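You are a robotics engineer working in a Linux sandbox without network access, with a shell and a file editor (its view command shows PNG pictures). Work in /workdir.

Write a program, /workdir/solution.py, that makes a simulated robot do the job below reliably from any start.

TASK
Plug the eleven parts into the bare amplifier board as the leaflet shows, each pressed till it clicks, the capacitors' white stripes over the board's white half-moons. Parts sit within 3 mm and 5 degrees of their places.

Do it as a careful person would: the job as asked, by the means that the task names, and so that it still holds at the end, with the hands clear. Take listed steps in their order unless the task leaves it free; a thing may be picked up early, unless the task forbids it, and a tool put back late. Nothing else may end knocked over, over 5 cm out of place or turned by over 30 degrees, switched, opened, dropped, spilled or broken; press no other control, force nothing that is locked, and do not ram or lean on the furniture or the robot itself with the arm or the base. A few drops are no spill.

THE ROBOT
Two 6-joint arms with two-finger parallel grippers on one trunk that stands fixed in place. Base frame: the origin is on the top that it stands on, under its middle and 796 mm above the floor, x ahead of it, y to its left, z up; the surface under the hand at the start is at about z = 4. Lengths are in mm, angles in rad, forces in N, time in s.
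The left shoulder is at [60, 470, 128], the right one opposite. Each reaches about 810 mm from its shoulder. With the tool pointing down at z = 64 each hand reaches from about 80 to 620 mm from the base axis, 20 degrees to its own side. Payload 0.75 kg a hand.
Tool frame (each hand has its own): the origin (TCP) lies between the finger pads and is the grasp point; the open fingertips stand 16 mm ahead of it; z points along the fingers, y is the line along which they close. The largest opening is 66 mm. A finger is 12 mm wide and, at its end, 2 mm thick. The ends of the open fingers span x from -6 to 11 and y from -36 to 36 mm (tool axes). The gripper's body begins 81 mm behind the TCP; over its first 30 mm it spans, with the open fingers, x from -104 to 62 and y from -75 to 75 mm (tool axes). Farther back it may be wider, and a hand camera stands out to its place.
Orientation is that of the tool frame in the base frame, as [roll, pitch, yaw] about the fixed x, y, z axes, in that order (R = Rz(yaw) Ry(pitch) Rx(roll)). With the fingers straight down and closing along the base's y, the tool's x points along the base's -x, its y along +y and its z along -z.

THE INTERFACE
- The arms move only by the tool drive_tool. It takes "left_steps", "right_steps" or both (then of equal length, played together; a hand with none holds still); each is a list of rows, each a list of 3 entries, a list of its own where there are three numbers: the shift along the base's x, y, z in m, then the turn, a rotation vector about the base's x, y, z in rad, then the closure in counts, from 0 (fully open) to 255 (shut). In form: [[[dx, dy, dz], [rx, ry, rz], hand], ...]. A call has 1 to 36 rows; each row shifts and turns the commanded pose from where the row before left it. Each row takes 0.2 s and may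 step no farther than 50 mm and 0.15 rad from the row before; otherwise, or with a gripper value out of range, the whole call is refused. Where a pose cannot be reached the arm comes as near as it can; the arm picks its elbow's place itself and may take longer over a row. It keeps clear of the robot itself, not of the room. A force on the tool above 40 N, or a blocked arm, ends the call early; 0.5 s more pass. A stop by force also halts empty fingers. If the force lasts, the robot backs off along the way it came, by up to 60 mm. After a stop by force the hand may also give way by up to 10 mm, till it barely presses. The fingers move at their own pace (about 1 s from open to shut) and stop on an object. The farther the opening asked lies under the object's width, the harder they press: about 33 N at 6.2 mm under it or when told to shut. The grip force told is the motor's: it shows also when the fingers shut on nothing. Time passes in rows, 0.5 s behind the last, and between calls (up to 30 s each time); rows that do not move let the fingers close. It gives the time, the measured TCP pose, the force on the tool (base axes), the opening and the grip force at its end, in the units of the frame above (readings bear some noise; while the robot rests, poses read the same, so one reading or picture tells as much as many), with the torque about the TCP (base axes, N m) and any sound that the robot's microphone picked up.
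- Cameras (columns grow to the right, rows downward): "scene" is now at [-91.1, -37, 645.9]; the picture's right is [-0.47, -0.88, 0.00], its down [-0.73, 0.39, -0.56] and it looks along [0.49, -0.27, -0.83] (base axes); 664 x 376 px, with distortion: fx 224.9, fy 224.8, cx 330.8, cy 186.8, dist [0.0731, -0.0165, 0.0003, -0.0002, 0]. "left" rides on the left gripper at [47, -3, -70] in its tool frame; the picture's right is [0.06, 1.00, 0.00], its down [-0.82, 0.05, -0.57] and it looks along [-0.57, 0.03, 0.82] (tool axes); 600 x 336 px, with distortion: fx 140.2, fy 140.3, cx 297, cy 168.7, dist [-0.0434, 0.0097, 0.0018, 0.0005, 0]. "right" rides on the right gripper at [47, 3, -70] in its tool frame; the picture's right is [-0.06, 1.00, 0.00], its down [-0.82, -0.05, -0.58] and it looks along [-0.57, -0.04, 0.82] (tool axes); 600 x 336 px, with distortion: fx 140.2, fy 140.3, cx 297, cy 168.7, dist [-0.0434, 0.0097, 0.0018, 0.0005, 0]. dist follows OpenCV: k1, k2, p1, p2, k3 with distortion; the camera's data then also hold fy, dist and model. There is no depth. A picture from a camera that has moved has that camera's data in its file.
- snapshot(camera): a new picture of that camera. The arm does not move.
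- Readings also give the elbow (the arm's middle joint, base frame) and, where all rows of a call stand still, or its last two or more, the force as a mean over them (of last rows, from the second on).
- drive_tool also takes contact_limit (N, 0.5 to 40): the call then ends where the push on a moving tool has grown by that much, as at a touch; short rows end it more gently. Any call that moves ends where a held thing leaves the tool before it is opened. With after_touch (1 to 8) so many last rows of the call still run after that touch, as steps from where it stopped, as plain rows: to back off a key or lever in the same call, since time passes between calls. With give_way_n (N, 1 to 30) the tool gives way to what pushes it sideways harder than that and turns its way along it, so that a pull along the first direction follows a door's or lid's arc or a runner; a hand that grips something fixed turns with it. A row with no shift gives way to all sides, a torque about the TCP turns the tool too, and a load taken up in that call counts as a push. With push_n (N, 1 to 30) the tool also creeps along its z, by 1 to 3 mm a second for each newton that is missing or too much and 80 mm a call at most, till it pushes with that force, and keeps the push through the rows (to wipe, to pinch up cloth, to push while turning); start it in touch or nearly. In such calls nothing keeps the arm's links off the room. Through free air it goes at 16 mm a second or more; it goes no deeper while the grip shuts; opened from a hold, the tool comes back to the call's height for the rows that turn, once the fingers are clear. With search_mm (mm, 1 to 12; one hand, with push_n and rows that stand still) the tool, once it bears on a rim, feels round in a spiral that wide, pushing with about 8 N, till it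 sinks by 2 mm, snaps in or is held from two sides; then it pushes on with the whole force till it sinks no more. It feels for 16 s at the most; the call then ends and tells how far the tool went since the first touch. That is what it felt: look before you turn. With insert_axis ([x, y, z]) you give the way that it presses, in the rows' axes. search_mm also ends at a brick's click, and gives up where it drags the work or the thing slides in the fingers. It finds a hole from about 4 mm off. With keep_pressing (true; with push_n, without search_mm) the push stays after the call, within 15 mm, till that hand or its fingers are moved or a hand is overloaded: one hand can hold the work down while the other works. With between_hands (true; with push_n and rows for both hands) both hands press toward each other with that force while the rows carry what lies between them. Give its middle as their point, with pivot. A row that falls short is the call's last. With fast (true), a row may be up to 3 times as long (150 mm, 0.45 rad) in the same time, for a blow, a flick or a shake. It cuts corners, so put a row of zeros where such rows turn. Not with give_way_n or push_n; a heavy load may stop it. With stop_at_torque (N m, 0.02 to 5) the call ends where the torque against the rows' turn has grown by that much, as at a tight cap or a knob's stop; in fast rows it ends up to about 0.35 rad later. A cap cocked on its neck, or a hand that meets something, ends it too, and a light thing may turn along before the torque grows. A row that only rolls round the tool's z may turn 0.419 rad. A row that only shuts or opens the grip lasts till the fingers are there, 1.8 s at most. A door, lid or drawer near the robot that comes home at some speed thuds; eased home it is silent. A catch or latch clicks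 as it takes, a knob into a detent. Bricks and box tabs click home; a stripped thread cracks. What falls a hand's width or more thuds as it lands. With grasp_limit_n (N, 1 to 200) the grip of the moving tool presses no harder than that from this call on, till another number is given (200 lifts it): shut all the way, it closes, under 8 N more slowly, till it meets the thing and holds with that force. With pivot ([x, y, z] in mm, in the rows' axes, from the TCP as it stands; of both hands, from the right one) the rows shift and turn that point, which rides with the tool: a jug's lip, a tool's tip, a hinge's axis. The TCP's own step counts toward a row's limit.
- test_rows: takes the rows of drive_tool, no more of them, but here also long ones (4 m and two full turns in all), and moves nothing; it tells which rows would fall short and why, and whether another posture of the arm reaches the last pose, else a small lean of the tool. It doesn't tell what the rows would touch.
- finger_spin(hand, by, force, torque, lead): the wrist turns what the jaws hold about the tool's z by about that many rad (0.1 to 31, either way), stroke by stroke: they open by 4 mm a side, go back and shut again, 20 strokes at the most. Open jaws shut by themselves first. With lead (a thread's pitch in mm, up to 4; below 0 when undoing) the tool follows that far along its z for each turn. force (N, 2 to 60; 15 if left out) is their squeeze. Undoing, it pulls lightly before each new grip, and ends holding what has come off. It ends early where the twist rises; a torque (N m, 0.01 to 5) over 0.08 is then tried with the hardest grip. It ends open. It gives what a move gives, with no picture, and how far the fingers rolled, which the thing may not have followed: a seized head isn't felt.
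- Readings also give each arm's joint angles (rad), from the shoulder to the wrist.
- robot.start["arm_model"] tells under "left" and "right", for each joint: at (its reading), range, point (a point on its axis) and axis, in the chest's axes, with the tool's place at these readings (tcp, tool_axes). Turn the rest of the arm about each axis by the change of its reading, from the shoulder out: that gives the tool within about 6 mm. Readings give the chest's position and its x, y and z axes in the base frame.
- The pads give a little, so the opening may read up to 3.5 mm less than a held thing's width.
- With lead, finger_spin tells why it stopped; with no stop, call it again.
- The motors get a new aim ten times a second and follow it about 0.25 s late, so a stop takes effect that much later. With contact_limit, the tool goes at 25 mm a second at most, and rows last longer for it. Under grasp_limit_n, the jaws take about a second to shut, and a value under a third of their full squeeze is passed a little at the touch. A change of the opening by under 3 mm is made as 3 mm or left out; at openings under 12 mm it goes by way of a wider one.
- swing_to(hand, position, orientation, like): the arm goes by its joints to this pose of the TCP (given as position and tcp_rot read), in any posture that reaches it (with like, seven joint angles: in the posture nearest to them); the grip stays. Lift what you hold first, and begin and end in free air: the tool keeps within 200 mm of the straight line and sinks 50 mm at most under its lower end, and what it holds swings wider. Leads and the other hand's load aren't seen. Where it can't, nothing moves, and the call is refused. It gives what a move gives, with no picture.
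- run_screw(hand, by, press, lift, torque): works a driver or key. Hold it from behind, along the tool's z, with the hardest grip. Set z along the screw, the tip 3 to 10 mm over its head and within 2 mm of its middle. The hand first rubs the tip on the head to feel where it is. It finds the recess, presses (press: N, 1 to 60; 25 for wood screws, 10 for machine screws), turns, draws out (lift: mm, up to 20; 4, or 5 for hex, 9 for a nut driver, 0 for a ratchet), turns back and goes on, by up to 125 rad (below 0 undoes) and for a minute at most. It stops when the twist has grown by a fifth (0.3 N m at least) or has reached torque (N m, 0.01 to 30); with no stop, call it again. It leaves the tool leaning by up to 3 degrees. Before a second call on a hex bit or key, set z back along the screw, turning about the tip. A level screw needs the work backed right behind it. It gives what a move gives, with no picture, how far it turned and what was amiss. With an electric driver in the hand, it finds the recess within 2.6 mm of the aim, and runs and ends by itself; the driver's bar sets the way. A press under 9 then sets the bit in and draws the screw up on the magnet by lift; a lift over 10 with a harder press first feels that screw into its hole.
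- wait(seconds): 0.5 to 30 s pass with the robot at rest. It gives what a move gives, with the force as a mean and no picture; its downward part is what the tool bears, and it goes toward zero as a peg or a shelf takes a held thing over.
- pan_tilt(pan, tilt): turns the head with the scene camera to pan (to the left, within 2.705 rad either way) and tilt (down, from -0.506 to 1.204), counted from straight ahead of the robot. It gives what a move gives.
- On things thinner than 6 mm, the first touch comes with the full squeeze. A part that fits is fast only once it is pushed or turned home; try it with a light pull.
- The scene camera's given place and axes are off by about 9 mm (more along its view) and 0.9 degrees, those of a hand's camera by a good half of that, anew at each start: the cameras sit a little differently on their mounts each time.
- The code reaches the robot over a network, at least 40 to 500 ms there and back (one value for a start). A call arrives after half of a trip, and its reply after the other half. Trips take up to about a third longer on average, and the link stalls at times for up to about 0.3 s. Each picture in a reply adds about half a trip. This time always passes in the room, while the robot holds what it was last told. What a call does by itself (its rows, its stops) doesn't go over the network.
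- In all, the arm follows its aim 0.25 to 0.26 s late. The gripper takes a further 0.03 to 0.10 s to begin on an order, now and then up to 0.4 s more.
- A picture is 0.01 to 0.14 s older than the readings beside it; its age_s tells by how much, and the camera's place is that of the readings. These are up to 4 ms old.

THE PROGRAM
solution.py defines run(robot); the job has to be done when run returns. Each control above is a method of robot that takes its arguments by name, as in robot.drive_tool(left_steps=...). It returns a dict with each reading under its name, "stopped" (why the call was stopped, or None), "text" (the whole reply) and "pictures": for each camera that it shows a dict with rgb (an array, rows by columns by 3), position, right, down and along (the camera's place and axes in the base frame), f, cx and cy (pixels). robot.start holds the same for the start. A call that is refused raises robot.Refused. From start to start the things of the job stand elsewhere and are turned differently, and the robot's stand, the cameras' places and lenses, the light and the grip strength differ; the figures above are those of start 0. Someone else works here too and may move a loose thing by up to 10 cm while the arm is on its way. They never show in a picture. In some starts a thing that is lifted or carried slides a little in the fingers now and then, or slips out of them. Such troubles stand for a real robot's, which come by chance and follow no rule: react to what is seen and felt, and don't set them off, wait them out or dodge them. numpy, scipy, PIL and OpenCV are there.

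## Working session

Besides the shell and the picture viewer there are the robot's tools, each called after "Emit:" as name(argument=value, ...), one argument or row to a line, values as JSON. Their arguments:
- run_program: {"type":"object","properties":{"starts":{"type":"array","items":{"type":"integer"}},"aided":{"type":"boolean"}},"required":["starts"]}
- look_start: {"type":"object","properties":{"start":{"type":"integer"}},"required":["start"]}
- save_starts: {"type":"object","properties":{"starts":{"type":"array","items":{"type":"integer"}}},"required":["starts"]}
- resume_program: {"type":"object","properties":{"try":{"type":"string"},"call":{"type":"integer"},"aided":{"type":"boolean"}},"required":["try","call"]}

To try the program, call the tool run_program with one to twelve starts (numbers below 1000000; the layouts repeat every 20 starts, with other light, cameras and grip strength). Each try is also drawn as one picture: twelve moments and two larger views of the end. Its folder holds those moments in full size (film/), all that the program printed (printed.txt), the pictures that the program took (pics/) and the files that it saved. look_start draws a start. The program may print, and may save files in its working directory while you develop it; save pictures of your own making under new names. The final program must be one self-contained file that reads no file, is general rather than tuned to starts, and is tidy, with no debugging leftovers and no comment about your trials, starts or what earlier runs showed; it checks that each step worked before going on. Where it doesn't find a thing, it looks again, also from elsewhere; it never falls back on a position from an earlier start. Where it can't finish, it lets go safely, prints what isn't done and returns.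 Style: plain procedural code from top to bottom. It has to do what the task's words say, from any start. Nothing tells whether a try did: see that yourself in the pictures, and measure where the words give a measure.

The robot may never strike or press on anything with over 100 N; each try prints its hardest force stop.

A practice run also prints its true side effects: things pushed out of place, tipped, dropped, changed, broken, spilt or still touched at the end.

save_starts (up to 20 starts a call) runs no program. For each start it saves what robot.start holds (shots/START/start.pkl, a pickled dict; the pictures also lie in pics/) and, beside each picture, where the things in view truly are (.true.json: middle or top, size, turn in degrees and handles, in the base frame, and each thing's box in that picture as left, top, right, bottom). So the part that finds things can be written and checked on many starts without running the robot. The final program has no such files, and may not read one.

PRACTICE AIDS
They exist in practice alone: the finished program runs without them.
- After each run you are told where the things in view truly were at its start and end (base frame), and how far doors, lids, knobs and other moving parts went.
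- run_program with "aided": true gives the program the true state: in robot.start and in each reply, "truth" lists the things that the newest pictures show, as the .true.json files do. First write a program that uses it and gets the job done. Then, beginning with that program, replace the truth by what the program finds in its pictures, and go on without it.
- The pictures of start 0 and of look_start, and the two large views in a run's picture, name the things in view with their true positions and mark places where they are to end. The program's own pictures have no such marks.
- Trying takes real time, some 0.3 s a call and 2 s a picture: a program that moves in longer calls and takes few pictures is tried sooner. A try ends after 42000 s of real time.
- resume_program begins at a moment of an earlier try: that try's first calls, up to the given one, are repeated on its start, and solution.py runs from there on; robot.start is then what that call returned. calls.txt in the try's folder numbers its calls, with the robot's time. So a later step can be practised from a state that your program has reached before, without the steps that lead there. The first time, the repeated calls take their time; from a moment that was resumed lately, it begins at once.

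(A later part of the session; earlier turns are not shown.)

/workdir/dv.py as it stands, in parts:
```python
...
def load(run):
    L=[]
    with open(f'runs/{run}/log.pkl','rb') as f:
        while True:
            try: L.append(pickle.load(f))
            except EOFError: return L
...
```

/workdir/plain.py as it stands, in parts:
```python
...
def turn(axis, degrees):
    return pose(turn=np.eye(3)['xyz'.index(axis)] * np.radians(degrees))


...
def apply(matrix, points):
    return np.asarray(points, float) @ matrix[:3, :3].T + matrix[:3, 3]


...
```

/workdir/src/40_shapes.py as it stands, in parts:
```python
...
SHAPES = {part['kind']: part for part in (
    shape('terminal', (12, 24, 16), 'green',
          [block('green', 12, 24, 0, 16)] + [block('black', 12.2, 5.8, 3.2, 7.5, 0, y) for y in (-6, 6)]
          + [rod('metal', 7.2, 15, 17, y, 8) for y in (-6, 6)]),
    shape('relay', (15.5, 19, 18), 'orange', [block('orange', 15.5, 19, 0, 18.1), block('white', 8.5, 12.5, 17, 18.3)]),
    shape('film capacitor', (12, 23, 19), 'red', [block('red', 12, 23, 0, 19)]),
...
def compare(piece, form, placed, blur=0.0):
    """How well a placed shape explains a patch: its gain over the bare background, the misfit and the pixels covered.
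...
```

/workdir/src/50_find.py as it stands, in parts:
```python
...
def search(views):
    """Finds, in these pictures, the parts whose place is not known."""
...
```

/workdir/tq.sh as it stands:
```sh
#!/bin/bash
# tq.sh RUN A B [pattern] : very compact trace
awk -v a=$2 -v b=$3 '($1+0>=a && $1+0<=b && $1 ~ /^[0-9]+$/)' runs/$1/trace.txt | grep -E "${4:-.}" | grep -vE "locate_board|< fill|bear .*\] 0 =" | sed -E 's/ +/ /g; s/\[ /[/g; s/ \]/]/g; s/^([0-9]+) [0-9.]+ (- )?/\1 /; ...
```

```bash
cd /workdir && cat src/60_plan.py && cat src/40_shapes.py
```

```text
# ---------------------------------------------------------------- planning grasps and regrasps

CONTACT = np.array([3.4, 0, 12])
GRIP_ROOM = 6.0
PAD_GIVE = 1.2


def roll_of(form, placed):
    """The turn about its axis by which a lying round part is off a flat side, in degrees."""
    return np.degrees(np.arctan2(placed[2, 1], placed[2, 0])) if form['round'] and abs(placed[2, 2]) < 0.7 else 0.0


def grasps(form, placed):
    """The tool's poses in a part's frame, with the width gripped and the drawback of each."""
    depth, width, height = form['size']
    azimuths = np.arange(0, 360, 22.5 if form['round'] else 90)
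    spins = np.array([turn('z', roll_of(form, placed) + azimuth) for azimuth in azimuths])
    levels = [(level, 0.02 * max(level - 10, 0) + 0.1 * (level > height - 5)) for level in np.linspace(min(height / 2, 10), height - 4, 3)]
    asides = (0, -1.7, 1.7) if form['round'] else (0, -1.7, 1.7, -3.4, 3.4)
    rows = [(shift(aside, 0, level) @ turn('y', angle), drawback + 0.01 * aside**2, 0)
            for (level, drawback), aside, angle in itertools.product(levels, asides, range(0, 360, 15))]
    rows += [(shift(0, 0, (height - PIN_LENGTH) / 2) @ turn('x', side) @ turn('z', skew) @ shift(aside, 0, up) @ turn('y', angle),
              0.8 + 0.05 * aside**2 + 0.1 * up + 0.04 * abs(skew), 1)
             for side, skew, aside, up, angle in itertools.product((90, -90), (0, -12, 12, -22, 22), (0, -1.7, 1.7), (0, 1.5),
                                                                   range(-30, 31, 15))]
    frames, drawbacks, endwise = (np.array(column) for column in zip(*rows))
    widths = np.where(endwise, height + PIN_LENGTH, np.where(azimuths % 180 == 0, width, depth)[:, None])
    tools = spins[:, None] @ frames @ DOWN @ shift(*-CONTACT)
    tipping = 0.35 * (form['kind'] in STRIPED) * tools[..., 1, 1] ** 2  # held along its pins, a can may swivel
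    return tools.reshape(-1, 4, 4), widths.ravel(), (drawbacks + tipping).ravel()


def clearance_maps(part):
    heights = height_map(part)
    return {margin: widened(heights, margin) for margin in (-3, -1.5, 0, 1.5, 3, 6, 12)}


def crowding(tools, widths, maps):
    """The drawback of having the gripper at these poses, from how near it comes to things."""
    costs = np.full(len(tools), np.inf)
    for margin, room, cost in ((3, 3, 1.0), (6, 6, 0.25), (12, 11, 0.0)):
        chosen = np.flatnonzero(np.isfinite(costs) | (margin == 3))
        costs[chosen[headroom(maps[margin], tools[chosen], BODY_POINTS) > room]] = cost
    for width in np.unique(widths):
        chosen = np.flatnonzero((widths == width) & np.isfinite(costs))
        extra = np.full(len(tools), np.inf)
        for margin, room, cost in ((-3, -1, 5.0), (-1.5, 0, 2.5), (0, 0.5, 1.0), (1.5, 1, 0.35), (3, 1.5, 0.1), (6, 3, 0.0)):
            chosen = chosen[headroom(maps[margin], tools[chosen], finger_points(width + GRIP_ROOM)) > room]
            extra[chosen] = cost
        costs += np.where(widths == width, extra, 0)
    return costs


def awkwardness(hand, tools):
    """The drawback of an arm's posture at these poses."""
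    joints = joints_for(hand, tools)
    stretch = np.maximum(0, 0.9 - joints[:, 2]) + np.maximum(0, 0.7 - joints[:, 4])
    costs = 0.6 * stretch + 0.02 * joints[:, 3] ** 2 + 0.01 * joints[:, 5] ** 2
    return np.where(reachable(joints, 0.07) & reachable(joints_for(hand, shift(z=45) @ tools), 0.04), costs, np.inf)


def ratings(placed, on_board, tools, widths, maps):
    """The cost of holding a part at a pose by each of these grasps, for each hand."""
    tools = placed @ tools
    leans = np.degrees(np.arccos(np.clip(-tools[:, 2, 2], -1, 1)))
    chosen = np.flatnonzero((leans < 54) & (abs(tools[:, 2, 1]) < 0.42))
    costs = np.full((2, len(tools)), np.inf)
    costs[:, chosen] = [awkwardness(hand, tools[chosen]) for hand in HANDS]
    chosen = np.flatnonzero(np.isfinite(costs).any(0))
    costs[:, chosen] += 0.5 + (2.5 if on_board else 0.15) * (leans[chosen] / 45) ** 2 + 2 * tools[chosen, 2, 1] ** 2 \
        + crowding(tools[chosen], widths[chosen], maps)
    return costs


def place_pose(place):
    """The pose of a part at a place, which goes with the board or with its stand."""
    return (place['stand']['pose'] if 'stand' in place else WORLD['board' if place['kind'] == 'board' else 'bench']) @ place['local']


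def board_places(part, site):
    return [{'kind': 'board', 'site': site, 'local': shift(*SITES[site][1:3]) @ turn('z', angle), 'cost': 0.0}
            for angle in part['shape']['turns']]


def slot_places(part, maps):
    """The free places where a part can be stood in a slot."""
    limit = STAND_SIZE[1] - part['shape']['size'][1] / 2 - 5
    places = [{'kind': 'slot', 'stand': stand, 'local': shift(x, y) @ turn('z', angle), 'cost': 0.2 + abs(y) / 600}
              for stand, x, y, angle in itertools.product(WORLD['stands'], SLOTS, np.linspace(-limit, limit, 6), (0, 180))]
    return [place for place in places if headroom(maps[6], place_pose(place), part['shape']['body']) > -2]


def side_attitudes(part, yaws):
    """The attitudes of a part on its side that suit its grasps."""
    return [turn('z', yaw) @ turn('y', 90) @ turn('z', roll - roll_of(part['shape'], part['pose']))
            for roll, yaw in itertools.product(range(0, 360, 90), yaws)]


def groove_places(part, maps):
    """The free places where a round part can be laid along a slot, which keeps it from rolling."""
    form = part['shape']
    places = [{'kind': 'groove', 'stand': stand, 'cost': 0.1,
               'local': shift(x, y, form['size'][0] / 2) @ lying @ shift(*-form['middle'])}
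              for stand, x, y, lying in itertools.product(WORLD['stands'], SLOTS, (-45, 0, 45), side_attitudes(part, (90, -90)))]
    return [place for place in places if form['round'] and headroom(maps[6], place_pose(place), form['hull']) > -2]


def table_spots(heights):
    """Free spots on the table in front of the board, one on each side and one in the middle."""
    ring = np.c_[np.r_[arc(12, np.arange(0, 360, 45)), arc(26, np.arange(0, 360, 20))], np.zeros(26)]
    spots = []
    for ys in ((200, 160, 230), (120, 90, 60), (-110, -150, -70)):
        points = apply(WORLD['bench'], corners((-170, -200, -130), ys, [TABLE_TOP]))
        spots += [point for point in points if headroom(heights, shift(*point), ring) > -2][:1]
    return spots


def table_places(part, maps):
    """Free places on the table where a part can be laid on a side."""
    form, places = part['shape'], []
    for point, lying in itertools.product(table_spots(maps[12]), side_attitudes(part, range(0, 360, 45))):
        tall = np.ptp(apply(lying, form['body'])[:, 2]) - form['size'].min()
        places.append({'kind': 'table', 'local': inverse(WORLD['bench']) @ laid(form, lying, point),
                       'cost': 0.01 * tall + 2 * form['round']})
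    return places


def plan(part, site):
    """The cheapest way of a part to its site, by as many regrasps as it takes.

    Gives the hand and the grasp to begin with, the places to choose from, each with the cost that remains from there, and
    whether the part is hard to get at.
    """
    maps = clearance_maps(part)
    tools, widths, drawbacks = grasps(part['shape'], part['pose'])
    start = ratings(part['pose'], False, tools, widths, maps) + drawbacks
    for hand, grasp in part['failed']:
        start[HANDS.index(hand)] += 1.5 * (np.linalg.norm(tools[:, :3, :3] - grasp[:3, :3], axis=(1, 2)) < 0.5)
    places, costs = [], []
    for more, enough in ((board_places(part, site), 2.3), (slot_places(part, maps), 3.3), (groove_places(part, maps), 6.0 * part['shape']['round']),
                         (table_places(part, maps), np.inf)):
        for place, old in itertools.product(more, part['visited'] + [part['pose']]):
            place['cost'] += np.less(difference(part['shape'], place_pose(place), old), (20, 0.4)).all()
        places += more
        costs += [ratings(place_pose(place), place['kind'] == 'board', tools, widths, maps) for place in more]
        table = np.array(costs)
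        final = np.array([place['kind'] == 'board' for place in places])
        remaining = np.where(final, 0, np.inf)
        for _ in range(4):
            onward = (table + remaining[:, None, None]).min(0)
            remaining = np.where(final, 0, (table + drawbacks + onward).min((1, 2)) + [place['cost'] for place in places])
        totals = start + (table + remaining[:, None, None]).min(0)
        if totals.min() < enough:
            break
    for place, cost in zip(places, remaining):
        place['remaining'] = cost
    side, index = np.unravel_index(np.argmin(totals), totals.shape)
    return {'cost': totals.min(), 'hand': HANDS[side], 'grasp': tools[index], 'width': widths[index], 'places': places,
            'cramped': start.min() > 3}


def destination(hand, part, places):
    """The best of the places for a part as it is held, or None."""
    maps, tools, widths = clearance_maps(part), inverse(part['in hand'])[None], np.array([ARM[hand]['opening'] + PAD_GIVE])
    costs = [place['remaining'] + ratings(place_pose(place), place['kind'] == 'board', tools, widths, maps)[HANDS.index(hand), 0]
             for place in places]
    return places[int(np.argmin(costs))] if np.isfinite(min(costs)) else None


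# ---------------------------------------------------------------- the shapes of the parts

# Colour against white paper, and the least and most light that a face of it may catch.
MATERIALS = {'green': ((0.29, 0.67, 0.33), 0.38, 1.4), 'orange': ((0.99, 0.52, 0.22), 0.4, 1.35),
             'red': ((0.76, 0.25, 0.25), 0.38, 1.45), 'blue': ((0.22, 0.34, 0.68), 0.38, 1.35),
             'yellow': ((0.97, 0.79, 0.18), 0.35, 1.35), 'copper': ((0.6, 0.28, 0.07), 0.5, 1.5),
             'black': ((0.22, 0.21, 0.2), 0.3, 1.5), 'white': ((1.0, 0.98, 0.94), 0.48, 1.35),
             'metal': ((0.85, 0.85, 0.78), 0.42, 1.6), 'pink': ((1.0, 0.7, 0.75), 0.35, 1.35),
             'gap': ((0.22, 0.21, 0.2), 0.3, 4.0)}
PIN_LENGTH = 6.0


def prism(material, outline, bottom, top):
    """An upright convex solid: its corners, and its faces as rows of outward normal and distance."""
    outline = np.array(outline, float)
    edges = np.roll(outline, -1, 0) - outline
    normals = edges[:, ::-1] * [1, -1] / np.linalg.norm(edges, axis=1)[:, None]
    sides = np.c_[normals, np.zeros(len(outline)), (normals * outline).sum(1)]
    return {'material': material, 'faces': np.r_[sides, [[0, 0, 1, top], [0, 0, -1, -bottom]]],
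            'corners': np.array([(x, y, z) for x, y in outline for z in (bottom, top)])}


def block(material, depth, width, bottom, top, x=0.0, y=0.0):
    return prism(material, np.array([(1, 1), (-1, 1), (-1, -1), (1, -1)]) * (depth / 2, width / 2) + (x, y), bottom, top)


def arc(radius, degrees):
    return radius * np.c_[np.cos(np.radians(degrees)), np.sin(np.radians(degrees))]


def rod(material, diameter, bottom, top, y=0.0, sides=16):
    return prism(material, arc(diameter / 2 * (1 + 3.3 / sides**2), np.arange(sides) * 360 / sides) + (0, y), bottom, top)


def can(material, diameter, height):
    stripe = np.r_[[(0, 0)], arc(diameter / 2 + 0.5, np.linspace(-143.5, -36.5, 8))]
    return [rod(material, diameter, 0, height), prism('white', stripe, 3.4, height + 0.1),
            rod('metal', diameter * 0.67, height - 1, height + 0.2, sides=12)]


def shape(kind, size, key, solids):
    """A part's frame lies in the middle of its underside, with the pins along y, as on the board."""
    spacing = next(site[3] for site in SITES if site[0] == kind)
    pins = [rod('metal', 1.8, -PIN_LENGTH, 0, y, 5) for y in (-spacing / 2, spacing / 2)]
    points = np.concatenate([solid['corners'] for solid in solids])
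    body = points[ConvexHull(points).vertices]
    tips = np.array([(0, y, -PIN_LENGTH) for y in (-spacing / 2, spacing / 2)])
    return {'kind': kind, 'size': np.array(size, float), 'key': key, 'solids': solids + pins, 'body': body, 'tips': tips,
            'hull': np.r_[body, tips], 'middle': np.array([0, 0, size[2] / 2]), 'round': size[0] == size[1],
            'turns': (0,) if kind in STRIPED else (0, 180)}


SHAPES = {part['kind']: part for part in (
    shape('terminal', (12, 24, 16), 'green',
          [block('green', 12, 24, 0, 16)] + [block('black', 12.2, 5.8, 3.2, 7.5, 0, y) for y in (-6, 6)]
          + [rod('metal', 7.2, 15, 17, y, 8) for y in (-6, 6)]),
    shape('relay', (15.5, 19, 18), 'orange', [block('orange', 15.5, 19, 0, 18.1), block('white', 8.5, 12.5, 17, 18.3)]),
    shape('film capacitor', (12, 23, 19), 'red', [block('red', 12, 23, 0, 19)]),
    shape('choke', (16, 16, 19), 'copper',
          [rod('black', 15.6, 0, 2.6), rod('copper', 15, 2.6, 15.6), rod('black', 15.6, 15.6, 19)]),
    shape('blue capacitor', (13, 13, 22), 'blue', can('blue', 13.1, 21.7)),
    shape('tall capacitor', (18, 18, 31), 'black', can('black', 17.7, 31)),
    shape('cooler', (22, 17, 28), 'metal', [block('gap', 20.4, 7, 0, 27, 0, y) for y in (-4.5, 4.5)]
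          + [block('white', 20.4, 3.4, 0, 28)] + [block('white', 1.6, 17, 0, 28, x) for x in np.linspace(-10.2, 10.2, 6)]),
    shape('transformer', (24, 30, 24), 'yellow',
          [block('black', 24.3, 27.5, 0, 4), block('black', 12.6, 29.6, 1, 23.4), block('yellow', 8.7, 30, 7.6, 23.6),
           block('yellow', 24, 20, 3, 21.4)]))}

# A stand's frame lies in the middle of its top. Its two slots run along y.
SLOTS = (-30, 30)
STAND_SIZE = (58, 75)
STANDS = {colour: {'middle': np.zeros(3), 'hull': corners((-58, 58), (-75, 75), (-12, 0)),
                   'solids': [block(colour, depth, 150, -12, 0, x) for depth, x in ((26, -45), (56, 0), (26, 45))]
                   + [block('black', 4, 150, -12, -0.1, x) for x in SLOTS]} for colour in ('pink', 'white')}
HOLDER = {'hull': corners((-61, 61), (-96, 96), (-21, 0)), 'solids': [block('black', 122, 192, -21, 0)]}


# ---------------------------------------------------------------- matching shapes to pictures

def patch(view, point, radius, others=(), shade=1.0):
    """A small, undistorted and white-balanced picture round a point, with the nearness of the other things in it."""
    sight = apply(inverse(view['camera']), point)
    distance = np.linalg.norm(sight)
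    if sight[2] < 0.35 * distance or distance < radius + 15:
        return None
    axis = np.cross((0, 0, 1), sight / distance)
    camera = view['camera'] @ pose(turn=axis / np.sinc(np.arccos(sight[2] / distance) / np.pi)) @ turn('z', 20)
    pitch = max(sight[2] / distance / view['f'], radius / distance / 60)
    half = int(radius / np.sqrt(distance**2 - radius**2) / pitch) + 6
    steps = np.arange(-half, half + 1) * pitch
    colours, shown = sample(view, plane(camera @ shift(z=1), steps, steps).swapaxes(0, 1))
    piece = {'camera': camera, 'pitch': pitch, 'colours': colours / view['white'], 'shown': shown, 'shade': shade,
             'steps': ((np.arange(4 * half + 2) - 2 * half - 0.5) * pitch / 2).astype(np.float32)}
    piece['others'] = np.zeros((4 * half + 2,) * 2, np.float32)
    for other in others:
        np.maximum(piece['others'], cast(piece, other['shape'], other['pose'])[0], out=piece['others'])
    return piece


def cast(piece, form, placed):
    """Draws a shape at twice a patch's resolution: the inverse depth, and the number of the face seen (0 for none)."""
    steps, local = piece['steps'], inverse(piece['camera']) @ placed
    nearness, labels = np.zeros((len(steps),) * 2, np.float32), np.zeros((len(steps),) * 2, np.intp)
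    first = 1
    for solid in form['solids']:
        numbers = first + np.arange(len(solid['faces']))
        first += len(numbers)
        points = apply(local, solid['corners'])
        flat = points[:, :2] / np.maximum(points[:, 2:], 1e-3)
        (left, top), (right, bottom) = np.searchsorted(steps, [flat.min(0), flat.max(0)])
        if left == right or top == bottom:
            continue
        normals = solid['faces'][:, :3] @ local[:3, :3].T
        distances = solid['faces'][:, 3] + normals @ local[:3, 3]
        a, b, c = (normals / distances[:, None]).astype(np.float32).T[:, :, None, None]
        planes = a * steps[left:right] + (b * steps[top:bottom, None] + c)
        front = planes[distances < 0]
        if len(front):
            near, window = front.min(0), np.s_[top:bottom, left:right]
            hit = (near > planes[distances > 0].max(0)) & (near > nearness[window])
            nearness[window][hit] = near[hit]
            labels[window][hit] = numbers[distances < 0][front[:, hit].argmin(0)]
    return nearness, labels


def materials(form):
    """The material of each face number of a shape."""
    return np.array(['none'] + [solid['material'] for solid in form['solids'] for _ in solid['faces']])


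def palette(form):
    """The colour, the limits of light and the leeway in colour for each face number of a shape. Metal mirrors what is near."""
    if 'palette' not in form:
        rows = [(*MATERIALS.get(name, MATERIALS['black']), 0.17 if name == 'metal' else 0.05) for name in materials(form)]
        form['palette'] = [np.array(column, np.float32) for column in zip(*rows)]
    return form['palette']


def ribbing(piece, form, labels):
    """How plainly the dark gaps between the cooler's fins show in a patch, for each shift of its drawing."""
    gaps = cv2.resize(np.float32(materials(form) == 'gap')[labels], piece['shown'].shape, interpolation=cv2.INTER_AREA)
    pattern = cv2.GaussianBlur(gaps, (0, 0), 1.6) - cv2.GaussianBlur(gaps, (0, 0), 0.6)
    grey = np.log(piece['colours'].mean(2) + 0.05)
    ripple = np.tanh((grey - cv2.GaussianBlur(grey, (0, 0), 1.5)) / 0.08) * piece['shown']
    return cv2.filter2D(np.float32(ripple), -1, pattern, borderType=cv2.BORDER_CONSTANT) / (abs(pattern).sum() + 1)


def compare(piece, form, placed, blur=0.0):
    """How well a placed shape explains a patch: its gain over the bare background, the misfit and the pixels covered.

    Also gives the normal equations for a small move of the shape (about its middle) and a shift of the picture.
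    """
    def soften(image, width=np.hypot(0.8, blur)):
        return cv2.GaussianBlur(image, (0, 0), width)

    def shrink(image):
        return soften(cv2.resize(image, piece['shown'].shape, interpolation=cv2.INTER_AREA))

    nearness, labels = cast(piece, form, placed)
    solid = (labels > 0).astype(np.float32)
    covered = shrink(solid)
    hidden = (piece['others'] * 0.99 > nearness) & (labels > 0)
    usable = piece['shown'] & (shrink(hidden.astype(np.float32)) < 0.1) & (covered > 0.01)
    if usable.sum() < 20:
        return np.zeros(3), np.zeros((9, 9))
    seen = soften(piece['colours'], blur) if blur else piece['colours']
    outside = ((covered < 0.03) & piece['shown']).astype(np.float32)
    spread = sum(soften(np.dstack([seen * outside[..., None], outside]), width) * weight
                 for width, weight in ((1.2, 1), (3.5, 0.01)))
    behind = (spread[..., :3] + 1e-6 * seen[outside > 0].sum(0) / (outside.sum() + 1)) / (spread[..., 3:] + 1e-6)
    base, dimmest, brightest, leeway = palette(form)
    counted = np.where(usable.repeat(2, 0).repeat(2, 1), labels, 0).ravel()
    counts = np.bincount(counted, minlength=len(base))[:, None]
    colours, misfit = np.zeros(base.shape, np.float32), seen
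    for _ in range(3):
        fine = misfit.repeat(2, 0).repeat(2, 1).reshape(-1, 3)
        colours += np.stack([np.bincount(counted, channel, len(base)) for channel in fine.T], 1) / np.maximum(counts, 1)
        lit = base * np.clip((colours * base).sum(1) / (base * base).sum(1), dimmest * piece['shade'], brightest)[:, None]
        allowed = leeway + 0.08 * lit.max(1)
        colours = lit + (colours - lit) / np.maximum(1, np.linalg.norm(colours - lit, axis=1) / allowed)[:, None]
        colours[0] = 0
        front = shrink(colours[labels])
        misfit = seen - front - (1 - covered[..., None]) * behind
    errors = (misfit[usable] ** 2).sum(1) / 0.1**2
    gain = np.log1p(((seen - behind)[usable] ** 2).sum(1) / 0.1**2) - np.log1p(errors)
    if form['kind'] == 'cooler':  # its pale shape fits much else that has no fins
        gain *= np.clip(cv2.dilate(ribbing(piece, form, labels), np.ones((5, 5)))[(len(usable) // 2,) * 2] / 0.2 - 0.3, 0, 1)
    verdict = np.array([gain.sum(), np.log1p(errors) @ covered[usable], covered[usable].sum()])
    down, across = ((np.gradient(front, axis=axis) - np.gradient(covered, axis=axis)[..., None] * behind)[usable]
                    for axis in (0, 1))
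    rows, columns = (np.argwhere(usable).T - len(usable) // 2) * piece['pitch']
    depths = covered[usable] / shrink(nearness)[usable]
    rays = np.c_[columns, rows, np.ones(len(rows))]
    slopes = np.stack([across, down, -across * columns[:, None] - down * rows[:, None]], -1) @ piece['camera'][:3, :3].T
    slopes /= -(depths * piece['pitch'])[:, None, None]
    levers = apply(piece['camera'], rays * depths[:, None]) - apply(placed, form['middle'])
    terms = np.concatenate([slopes, np.cross(levers[:, None], slopes), -across[..., None], -down[..., None],
                            misfit[usable][..., None]], -1) / np.sqrt(1 + errors)[:, None, None] / (0.2 * (1 + blur))
    return verdict, terms.reshape(-1, 9).T @ terms.reshape(-1, 9)


def match(pieces, form, prior, spreads, blurs, start=None, slack=0.6):
    """Fits a shape's pose to patches, near a prior. The rows of spreads are the ways in which it may stray (mm and rad).

    Each picture may be off by some pixels of slack. Gives the pose, and the sums of what compare() tells.
    """
    placed, verdict = prior if start is None else start, np.zeros(3)
    cameras = [piece['camera'] for piece in pieces]
    pieces, offsets = [dict(piece) for piece in pieces], np.zeros((len(pieces), 2))
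    weights = np.eye(6 + offsets.size) / slack**2
    weights[:6, :6] = np.linalg.inv(spreads.T @ spreads)
    for blur in blurs:
        middle = apply(placed, form['middle'])
        strayed = np.r_[middle - apply(prior, form['middle']), twist(placed @ inverse(prior))[3:], offsets.ravel()]
        normal, pull, verdict = weights.copy(), -weights @ strayed, np.zeros(3)
        for k, piece in enumerate(pieces):
            numbers, equations = compare(piece, form, placed, blur)
            unknowns = np.r_[0:6, 6 + 2 * k, 7 + 2 * k]
            normal[np.ix_(unknowns, unknowns)] += equations[:8, :8]
            pull[unknowns] += equations[:8, 8]
            verdict += numbers
        step = np.linalg.solve(normal, pull) * 1.2
        placed = shift(*middle) @ nudge(step) @ shift(*-middle) @ placed
        offsets += step[6:].reshape(-1, 2)
        for piece, camera, (across, down) in zip(pieces, cameras, offsets):
            piece['camera'] = camera @ pose(turn=np.array([down, -across, 0]) * piece['pitch'])
    return placed, verdict


def best_match(pieces, form, prior, spreads, starts, slack):
    """Matches a shape from the prior and from the likeliest of other starts, whose fit has to be plainly better."""
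    starts = sorted(starts, key=lambda start: sum(compare(piece, form, start, 0.7)[0] @ (-1, 1, 0) for piece in pieces))
    fits = [match(pieces, form, prior, spreads, (1, 0.5, 0.5, 0, 0), start, slack) for start in [prior] + starts[:2]]
    scores = np.array([(verdict[0] - 2 * verdict[1]) / max(verdict[2], 100) for _, verdict in fits])
    return fits[np.argmax(scores + np.eye(len(fits))[0] * 0.12)]
```

```bash
cd /workdir && cat > u20.py <<'EOF'
import re,glob,sys,numpy as np
rows=[]
for f in sorted(glob.glob('runs/01[45]_start*/trace.txt')):
    cum=np.zeros(3); n=0; top=False; snap=False; mx=0
    for l in open(f):
        if '> press_on_top' in l: top=True
        if '!!' in l and 'snap' in l: snap=True
        m=re.search(r'- bear \w+ \[[^]]*\] (\d+) = \w+ moved \[([^]]*)\]',l)
        if m and int(m[1]) in (16,21,26,30,34,42):
            mx=max(mx,np.hypot(*cum[:2]))
            cum+=np.array(m[2].split(),float); n+=1; last=int(m[1])
        elif '!!' not in l:
            if n: rows.append((f[5:17],l.split()[0],top,snap,n,last,mx,cum.round(1)))
            cum=np.zeros(3); n=0; mx=0; snap=False
        if '< press_on_top' in l: top=False
for top in (False,True):
    for snap in (True,False):
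        r=[x for x in rows if x[2]==top and x[3]==snap]
        if r: print('top',top,'snap',snap,len(r),'max lateral before last: pct',np.percentile([x[6] for x in r],[50,90,99,100]).round(1))
for x in rows:
    if x[2] or x[6]>2.5: print(x)
EOF
python u20.py
```

```text
top False snap True 205 max lateral before last: pct [0.1 0.2 0.7 0.8]
top False snap False 24 max lateral before last: pct [0.3 0.7 1.4 1.5]
top True snap True 21 max lateral before last: pct [0.4 1.5 3.2 3.3]
top True snap False 6 max lateral before last: pct [0.5 7.  8.5 8.7]
('014_start100', '349', True, True, 2, 21, np.float64(0.1414213562373095), array([-0.3, -0.2, -1.3]))
('014_start103', '290', True, True, 2, 21, np.float64(0.6403124237432849), array([-0.6, -0.5, -1.5]))
('014_start103', '467', True, True, 2, 21, np.float64(1.118033988749895), array([-1.8, -0.2, -2.7]))
('014_start104', '659', True, True, 1, 16, 0, array([-1. , -0.1, -5.1]))
('014_start104', '784', True, True, 5, 30, np.float64(3.289376840679705), array([-0.9,  3. , -1.1]))
('014_start105', '249', True, True, 2, 21, np.float64(0.223606797749979), array([-0.4, -0.3, -1.1]))
('014_start109', '360', True, True, 2, 16, np.float64(1.47648230602334), array([-1.3, -0.4, -4.8]))
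('014_start109', '541', True, True, 1, 16, 0, array([-1.6, -0.6, -2.9]))
('014_start110', '354', True, True, 2, 21, np.float64(0.447213595499958), array([-0.3, -0.6, -1.1]))
('014_start111', '301', True, True, 2, 21, np.float64(0.6708203932499369), array([-0.1, -0.2, -1. ]))
('014_start115', '301', True, True, 3, 21, np.float64(0.3605551275463989), array([-0.1,  0.9, -5. ]))
('014_start115', '463', True, True, 3, 26, np.float64(0.6403124237432849), array([-0.5, -0.6, -3. ]))
('014_start116', '539', True, True, 1, 16, 0, array([-1.2,  1.4, -1.2]))
('014_start118', '251', True, True, 2, 21, np.float64(0.3605551275463989), array([-0.5, -0.6, -1.4]))
('014_start119', '379', True, True, 1, 16, 0, array([-0.9,  0.8, -1.2]))
('014_start119', '526', True, True, 1, 16, 0, array([-0.2,  1.2, -0.6]))
('015_start123', '508', True, False, 6, 34, np.float64(5.3823786563191565), array([-3.7,  4.3, -2.1]))
('015_start123', '517', True, False, 1, 16, 0, array([ -8.4,  -6.5, -14.2]))
('015_start124', '513', True, False, 7, 34, np.float64(8.670063436907483), array([ 9.1, -1.1, -2.6]))
('015_start124', '522', True, False, 1, 16, 0, array([ -7.6,  -7.2, -16.6]))
('015_start129', '551', True, True, 2, 16, np.float64(3.0886890422961004), array([ 1.7, -1.4, -5.3]))
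('015_start130', '304', True, True, 2, 21, np.float64(0.4242640687119285), array([-0.1, -0.1, -1.4]))
('015_start130', '551', True, False, 5, 30, np.float64(0.7615773105863908), array([ 0.5,  0.7, -0.7]))
('015_start130', '564', True, False, 4, 30, np.float64(0.282842712474619), array([ 0. , -0.1, -0.1]))
('015_start131', '454', True, True, 2, 21, np.float64(1.104536101718726), array([-0.2,  0.9, -2.6]))
('015_start134', '326', True, True, 2, 21, np.float64(1.252996408614167), array([-1.1,  0.2, -3.1]))
('015_start137', '427', True, True, 2, 21, np.float64(0.5385164807134504), array([-0.4,  0.4, -2.4]))
```

```bash
cd /workdir && ./tq.sh 015_start130 515 640 | cut -c1-130 | head -110
```

```text
516 B 10 [0.1 -0.1 0] F15 yaw -1.0 Mz 0.00
516 poke [4.51 0.56 0] z 6.0 F15
517 grip view [-2 2] = None [0.6 0 0] [0 0 0] op 16.0 g0.54 m1.03 TR d[-19.3 1.1 0] yaw -1 (88) tilt 0/0
517 tb 3 [-0.3 -0.2 0.4] [0 0 0.1]
519 B 10 [0 -0.1 0] F15 yaw -0.8 Mz -0.01
519 poke [0.01 0.1 0] z 5.4 F15
520 B 14 [0.3 0 -0.3] F18 yaw -0.8 Mz 0.02
520 work_in 0.00 = False 
522 B 10 [0 -0.1 0] F16 yaw -0.5 Mz 0.06
522 poke [-1.33 -0.24 0] z 5.1 F16
523 B 14 [0.3 0 -0.4] F19 yaw -0.5 Mz 0.03
523 work_in 0.00 = False 
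525 B 10 [-0.2 -0.2 -0.4] F15 yaw -1.0 Mz 0.02
525 poke [0.37 0.15 0] z 4.6 F15
526 B 14 [0.9 0 -0.9] F16 yaw -1.0 Mz -0.04
527 B 14 [0.1 0 0] F17 yaw -1.0 Mz -0.01
527 work_in 0.00 = False 
529 B 10 [-0.5 -0.4 -0.8] F15 yaw -1.0 Mz -0.03
529 poke [-0.45 0.8 0] z 3.4 F15
530 B 14 [0.7 0.1 -0.7] F16 yaw -1.0 Mz -0.03
530 work_in 0.00 
531 B 16 [0.6 0.1 -0.7] F17 yaw -1.0 Mz -0.01
532 B 16 [0.1 -0.2 -1.2] F18 yaw -1.1 Mz -0.02
533 B 16 [0.5 0.1 -0.6] F17 yaw -1.3 Mz -0.01
534 B 16 [0.3 -0.2 -0.2] F17 yaw -1.4 Mz -0.04
535 B 21 [0.8 -0.2 -2.9] F20 yaw -1.6 Mz 0.00
537 open 28.20 op 28.0
538 < put 
538 > press_on_top coole@T[390.7 -173.3 25.3]/0/179
539 open 14.00 op 13.6
542 tb 12 [0.5 -0.1 0.4] [0 0 -0.1]
544 miss [-0.8 -1.2 0.1]
546 B 16 [0.3 0.7 -0.9] F22 yaw -90.6 Mz 0.03
547 B 16 [0 0 0] F23 yaw -90.6 Mz -0.03
548 B 21 [-0.1 0 0] F27 yaw -90.7 Mz 0.01
549 B 26 [0.1 -0.1 -0.1] F35 yaw -90.7 Mz 0.00
550 !! right None stopped in row 2 (right hand): the force on the tool passed its limit at 40 N (the readings are from after the 
550 B 30 = False moved [0.2 0.1 0.3] F3 yaw -90.7 Mz 0.00
551 < press_on_top = False 
551 > press_on_top coole@T[391.1 -173.5 25.7]/0/179
552 open 14.00 op 13.6
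555 tb 12 [0.1 -0.1 0] [0 0 0.1]
557 miss [-1 0.4 -1.2]
560 B 16 [-0.2 -0.1 -0.3] F21 yaw -90.7 Mz 0.03
561 B 21 [0 0 0] F29 yaw -90.7 Mz 0.01
562 B 26 [0 -0.1 0] F35 yaw -90.9 Mz 0.02
563 !! right None stopped in row 2 (right hand): the force on the tool passed its limit at 40 N (the readings are from after the 
563 B 30 = False moved [0.2 0.1 0.2] F3 yaw -91.0 Mz 0.00
564 < press_on_top = False 
564 plan coole@T[391.2 -173.5 25.7]/0/179 7 = plan(1.12 right w17) 
564 > pick coole@T[391.2 -173.5 25.7]/0/179 right T[3.4 0 22]/180/180 17.00
565 open 33.00 op 32.8
568 refit False [0 0 0] [0 0 0]TR d[-13.2 -1.5 4] yaw -1 (88) tilt 29/0 g0.50 m1.84
569 < pick = False 
591 inspect coole@None = None coole@None merit 1.54
591 > look_round
595 tb 110 [-0.5 -0.4 -0.5] [0 0 0.2]
609 tb 110 [-0.2 -0.3 0] [0 0 -0.1]
626 refit trans@T[376.8 166.3 16.1]/0/0 [15] 0.60 [0 0 0] [0 0 0]TR d[2.6 0 0.1] yaw -0 (-90) tilt 0/0 g2.72 m0.49
626 refit tall @T[378.1 66.3 16.1]/0/2 [15] 0.60 [-0.1 0 0] [0 0 0.3]TR d[1.3 0 0.6] yaw -3 (-90) tilt 0/0 g2.03 m0.97
626 refit tall @T[384.1 -252.1 16.1]/0/176 [15] 0.60 [-0.3 -0.4 0] [0 -0.1 -1.2]TR d[-2.7 -0.7 0.6] yaw 3 (90) tilt 0/0 g2.58 m0.8
626 take_stock [15] = None 
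626 < look_round = None 
626 plan coole@T[372.2 -175.3 31.3]/30/-2 7 = plan(1.66 right w17) 
626 > pick coole@T[372.2 -175.3 31.3]/30/-2 right T[-6.4 0 20.7]/165/0 17.00
628 open 33.00 op 32.8
630 refit True [0.6 0.3 0] [0 -0.1 0.5]TR d[-1 -0.5 -0.6] yaw -0 (88) tilt 29/31 g0.87 m2.02
632 refit True [-0.3 0.1 -0.2] [0 0.2 0.4]TR d[-0.8 -0.7 -0.4] yaw -1 (88) tilt 29/31 g0.92 m1.80
633 miss [-1.3 -0.9 -0.9]
634 miss [0.5 -0.6 -0.1]
635 open 0 op 16.0
636 < pick 
637 grip [-0.2 0 -0.1] [0 0 0] op 16.0 g1.41 m1.24 TR d[-0.2 -0.1 -0.1] yaw -0 (89) tilt 30/31
637 > put right boardT[390.7 -174.1 25.2]/0/0
640 grip view [4] = None [0.2 0 0.1] [0 0 0] op 16.0 g0.91 m1.03 TR d[-0.2 -0.3 -0.1] yaw -0 (89) tilt 1/0
640 tb 12 [0.2 1.1 0.4] [0 0 -0.1]
```

```bash
cd /workdir && ls -t u1*.py | head -9; cat u17.py; echo ------; cat u18.py
```

```text
u19.py
u18.py
u17.py
u16.py
u15.py
u14.py
u13.py
u12.py
u11.py
from st import *
import sys,time
O=pickle.load(open('roll.pkl','rb')); part=int(sys.argv[1])
A=np.arange(-30,31,6.); R=[]
for k,(s,n,kind,pieces,T,e,straight,W) in enumerate(O):
    if k%2!=part: continue
    form=S.SHAPES[kind]; sp=np.diag((0.7,0.3,0.3,0.002,0.002,0.002)); res=[]
    for g in (1,0.5):
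        p=[dict(pieces[0],colours=pieces[0]['colours'])] if g==1 else [dict(pieces[0],colours=pieces[0]['colours']*np.float32(1/np.clip(np.percentile(pieces[0]['colours'][17:-17,17:-17].max(2),90),.3,1)))]
        res.append(np.array([S.match(p,form,T@S.turn('z',a),sp,(0,0,0),None,0.2)[1] for a in A]))
    R.append((s,n,kind,e,straight,res,None,np.degrees(np.arccos(-T[2,2])),T[1,1],-T[0,1]))
pickle.dump(R,open('roll3_%d.pkl'%part,'wb'))
------
from st import *
R=pickle.load(open('roll3_0.pkl','rb'))+pickle.load(open('roll3_1.pkl','rb')); A=np.arange(-30,31,6.); R.sort(key=lambda r:r[:2])
def group(r): return r[2][:4]+(' tilt' if r[7]>25 else ' front' if r[9]>0.5 else ' back')
def report(name,f):
    G={}
    for r in R: G.setdefault(group(r),[]).append(r[3]-f(r))
    print('%-16s'%name,' | '.join('%s %.1f/%.1f/%.0f'%(k,np.median(v),np.std(v),abs(np.array(v)).max()) for k,v in sorted(G.items())),'| big',[round(f(r)) for r in R if r[3]<-13 and r[7]<25])
def soft(sc,t,sig=1e3):
    w=np.exp((sc-sc.max())/t)/(1+(A/sig)**2); return w@A/w.sum()
report('now',lambda r:0)
for k in (0,1):
  for t in (5,10,20):
    report('%d gain %d'%(k,t),lambda r:soft(r[5][k][:,0],t)); report('%d misfit %d'%(k,t),lambda r:soft(-r[5][k][:,1]/r[5][k][:,2]*r[5][k][5,2],t)); report('%d both %d'%(k,t),lambda r:soft(r[5][k][:,0]-2*r[5][k][:,1]/r[5][k][:,2]*r[5][k][5,2],t*2))
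```

```bash
cd /workdir && cat > u21.py <<'EOF'
from st import *
O=pickle.load(open('roll.pkl','rb'))
A=np.arange(-36,37,3.); G={}
for s,n,kind,pieces,T,e,straight,W in O:
    form=S.SHAPES[kind]; p=pieces[0]
    g=np.array([S.compare(p,form,T@S.turn('z',a))[0][0] for a in A]); w=np.exp((g-g.max())/10); d=w@A/w.sum()
    sight=p['camera'][:3,3]-S.apply(T,form['middle']); sight/=np.linalg.norm(sight)
    tilt=np.degrees(np.arccos(-T[2,2]))
    if tilt>25: print(s,n,kind[:4],straight,'tilt %.0f facing %.2f e %.1f d %.1f'%(tilt,sight@T[:3,2],e,d))
    G.setdefault((tilt>25,round(sight@T[:3,2],1)),[]).append((e,e-.75*d))
for k,v in sorted(G.items()):
    v=np.array(v); print(k,len(v),np.sqrt((v**2).mean(0)).round(1))
EOF
python u21.py | tail -60
```

```text
109 437 blue False tilt 45 facing 0.95 e -4.8 d -9.4
109 446 blue False tilt 45 facing 0.95 e -4.5 d -10.4
111 520 blue False tilt 46 facing 0.95 e -15.9 d -20.9
111 528 blue False tilt 46 facing 0.95 e -17.1 d -21.1
115 311 blue True tilt 30 facing 0.49 e 1.4 d -12.1
115 313 blue True tilt 30 facing 0.49 e 1.1 d -16.4
115 318 blue True tilt 30 facing 0.48 e 2.0 d -17.7
116 322 blue False tilt 45 facing 0.97 e -13.0 d -16.9
116 333 blue False tilt 45 facing 0.97 e -12.7 d -18.5
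116 336 blue False tilt 45 facing 0.97 e -9.9 d -15.8
116 348 blue False tilt 45 facing 0.97 e -7.4 d -13.1
116 351 blue False tilt 45 facing 0.97 e -3.6 d -5.2
116 360 blue False tilt 45 facing 0.97 e -2.0 d -6.5
116 363 blue False tilt 40 facing 0.98 e 3.2 d 0.2
116 371 blue False tilt 40 facing 0.98 e 7.0 d 2.7
118 321 blue False tilt 45 facing 0.95 e -2.0 d -6.7
118 329 blue False tilt 45 facing 0.95 e -3.0 d -12.6
118 558 tall False tilt 44 facing 0.95 e 3.5 d -0.0
118 563 tall False tilt 44 facing 0.95 e 1.9 d 2.9
119 309 blue False tilt 45 facing 0.97 e 4.3 d 4.6
119 314 blue False tilt 45 facing 0.97 e 5.0 d 7.3
120 360 blue False tilt 45 facing 0.95 e 1.5 d 6.2
120 364 blue False tilt 45 facing 0.95 e 2.4 d 6.6
123 446 blue False tilt 44 facing 0.97 e 0.0 d 1.4
123 450 blue False tilt 44 facing 0.97 e 0.6 d 5.0
123 677 blue False tilt 44 facing 0.97 e 3.2 d -0.2
123 681 blue False tilt 44 facing 0.97 e 6.0 d 1.4
124 397 blue False tilt 44 facing 0.96 e -3.3 d -5.0
124 401 blue False tilt 44 facing 0.96 e -2.3 d -3.2
127 342 blue False tilt 45 facing 0.96 e 0.4 d 5.4
127 347 blue False tilt 45 facing 0.96 e 0.3 d 8.7
128 421 blue False tilt 45 facing 0.93 e -1.1 d -3.1
128 425 blue False tilt 45 facing 0.93 e -1.2 d -3.6
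129 390 blue False tilt 45 facing 0.94 e 25.5 d 25.6
129 394 blue False tilt 45 facing 0.95 e 24.1 d 26.9
129 410 blue False tilt 45 facing 0.94 e 23.3 d 19.0
129 413 blue False tilt 45 facing 0.94 e 20.4 d 23.5
129 417 blue False tilt 45 facing 0.94 e 19.1 d 19.3
130 438 blue False tilt 46 facing 0.96 e 3.6 d 13.1
130 443 blue False tilt 46 facing 0.96 e 2.1 d 10.9
131 400 blue False tilt 44 facing 0.95 e 10.2 d 11.3
131 404 blue False tilt 44 facing 0.95 e 9.8 d 11.7
131 544 tall False tilt 43 facing 0.97 e -6.8 d -0.7
131 548 tall False tilt 43 facing 0.97 e -7.2 d 0.2
134 271 blue False tilt 45 facing 0.96 e -3.1 d 0.7
134 275 blue False tilt 45 facing 0.96 e 0.9 d 3.4
135 555 tall False tilt 44 facing 0.96 e 8.3 d 9.6
135 559 tall False tilt 44 facing 0.96 e 5.3 d 6.0
136 337 blue False tilt 45 facing 0.95 e 4.7 d -3.0
136 342 blue False tilt 45 facing 0.95 e 6.7 d 1.0
137 467 tall False tilt 45 facing 0.95 e 3.0 d 3.4
137 471 tall False tilt 45 facing 0.95 e 1.5 d 3.3
(np.False_, np.float64(0.6)) 9 [1.  3.2]
(np.False_, np.float64(0.7)) 33 [2.5 4.5]
(np.False_, np.float64(0.8)) 30 [6.3 5.8]
(np.False_, np.float64(0.9)) 133 [3.8 3.4]
(np.False_, np.float64(1.0)) 3 [0.3 1.1]
(np.True_, np.float64(0.5)) 3 [ 1.5 13.2]
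(np.True_, np.float64(0.9)) 19 [13.5  3.7]
(np.True_, np.float64(1.0)) 43 [7.4 4.8]
```

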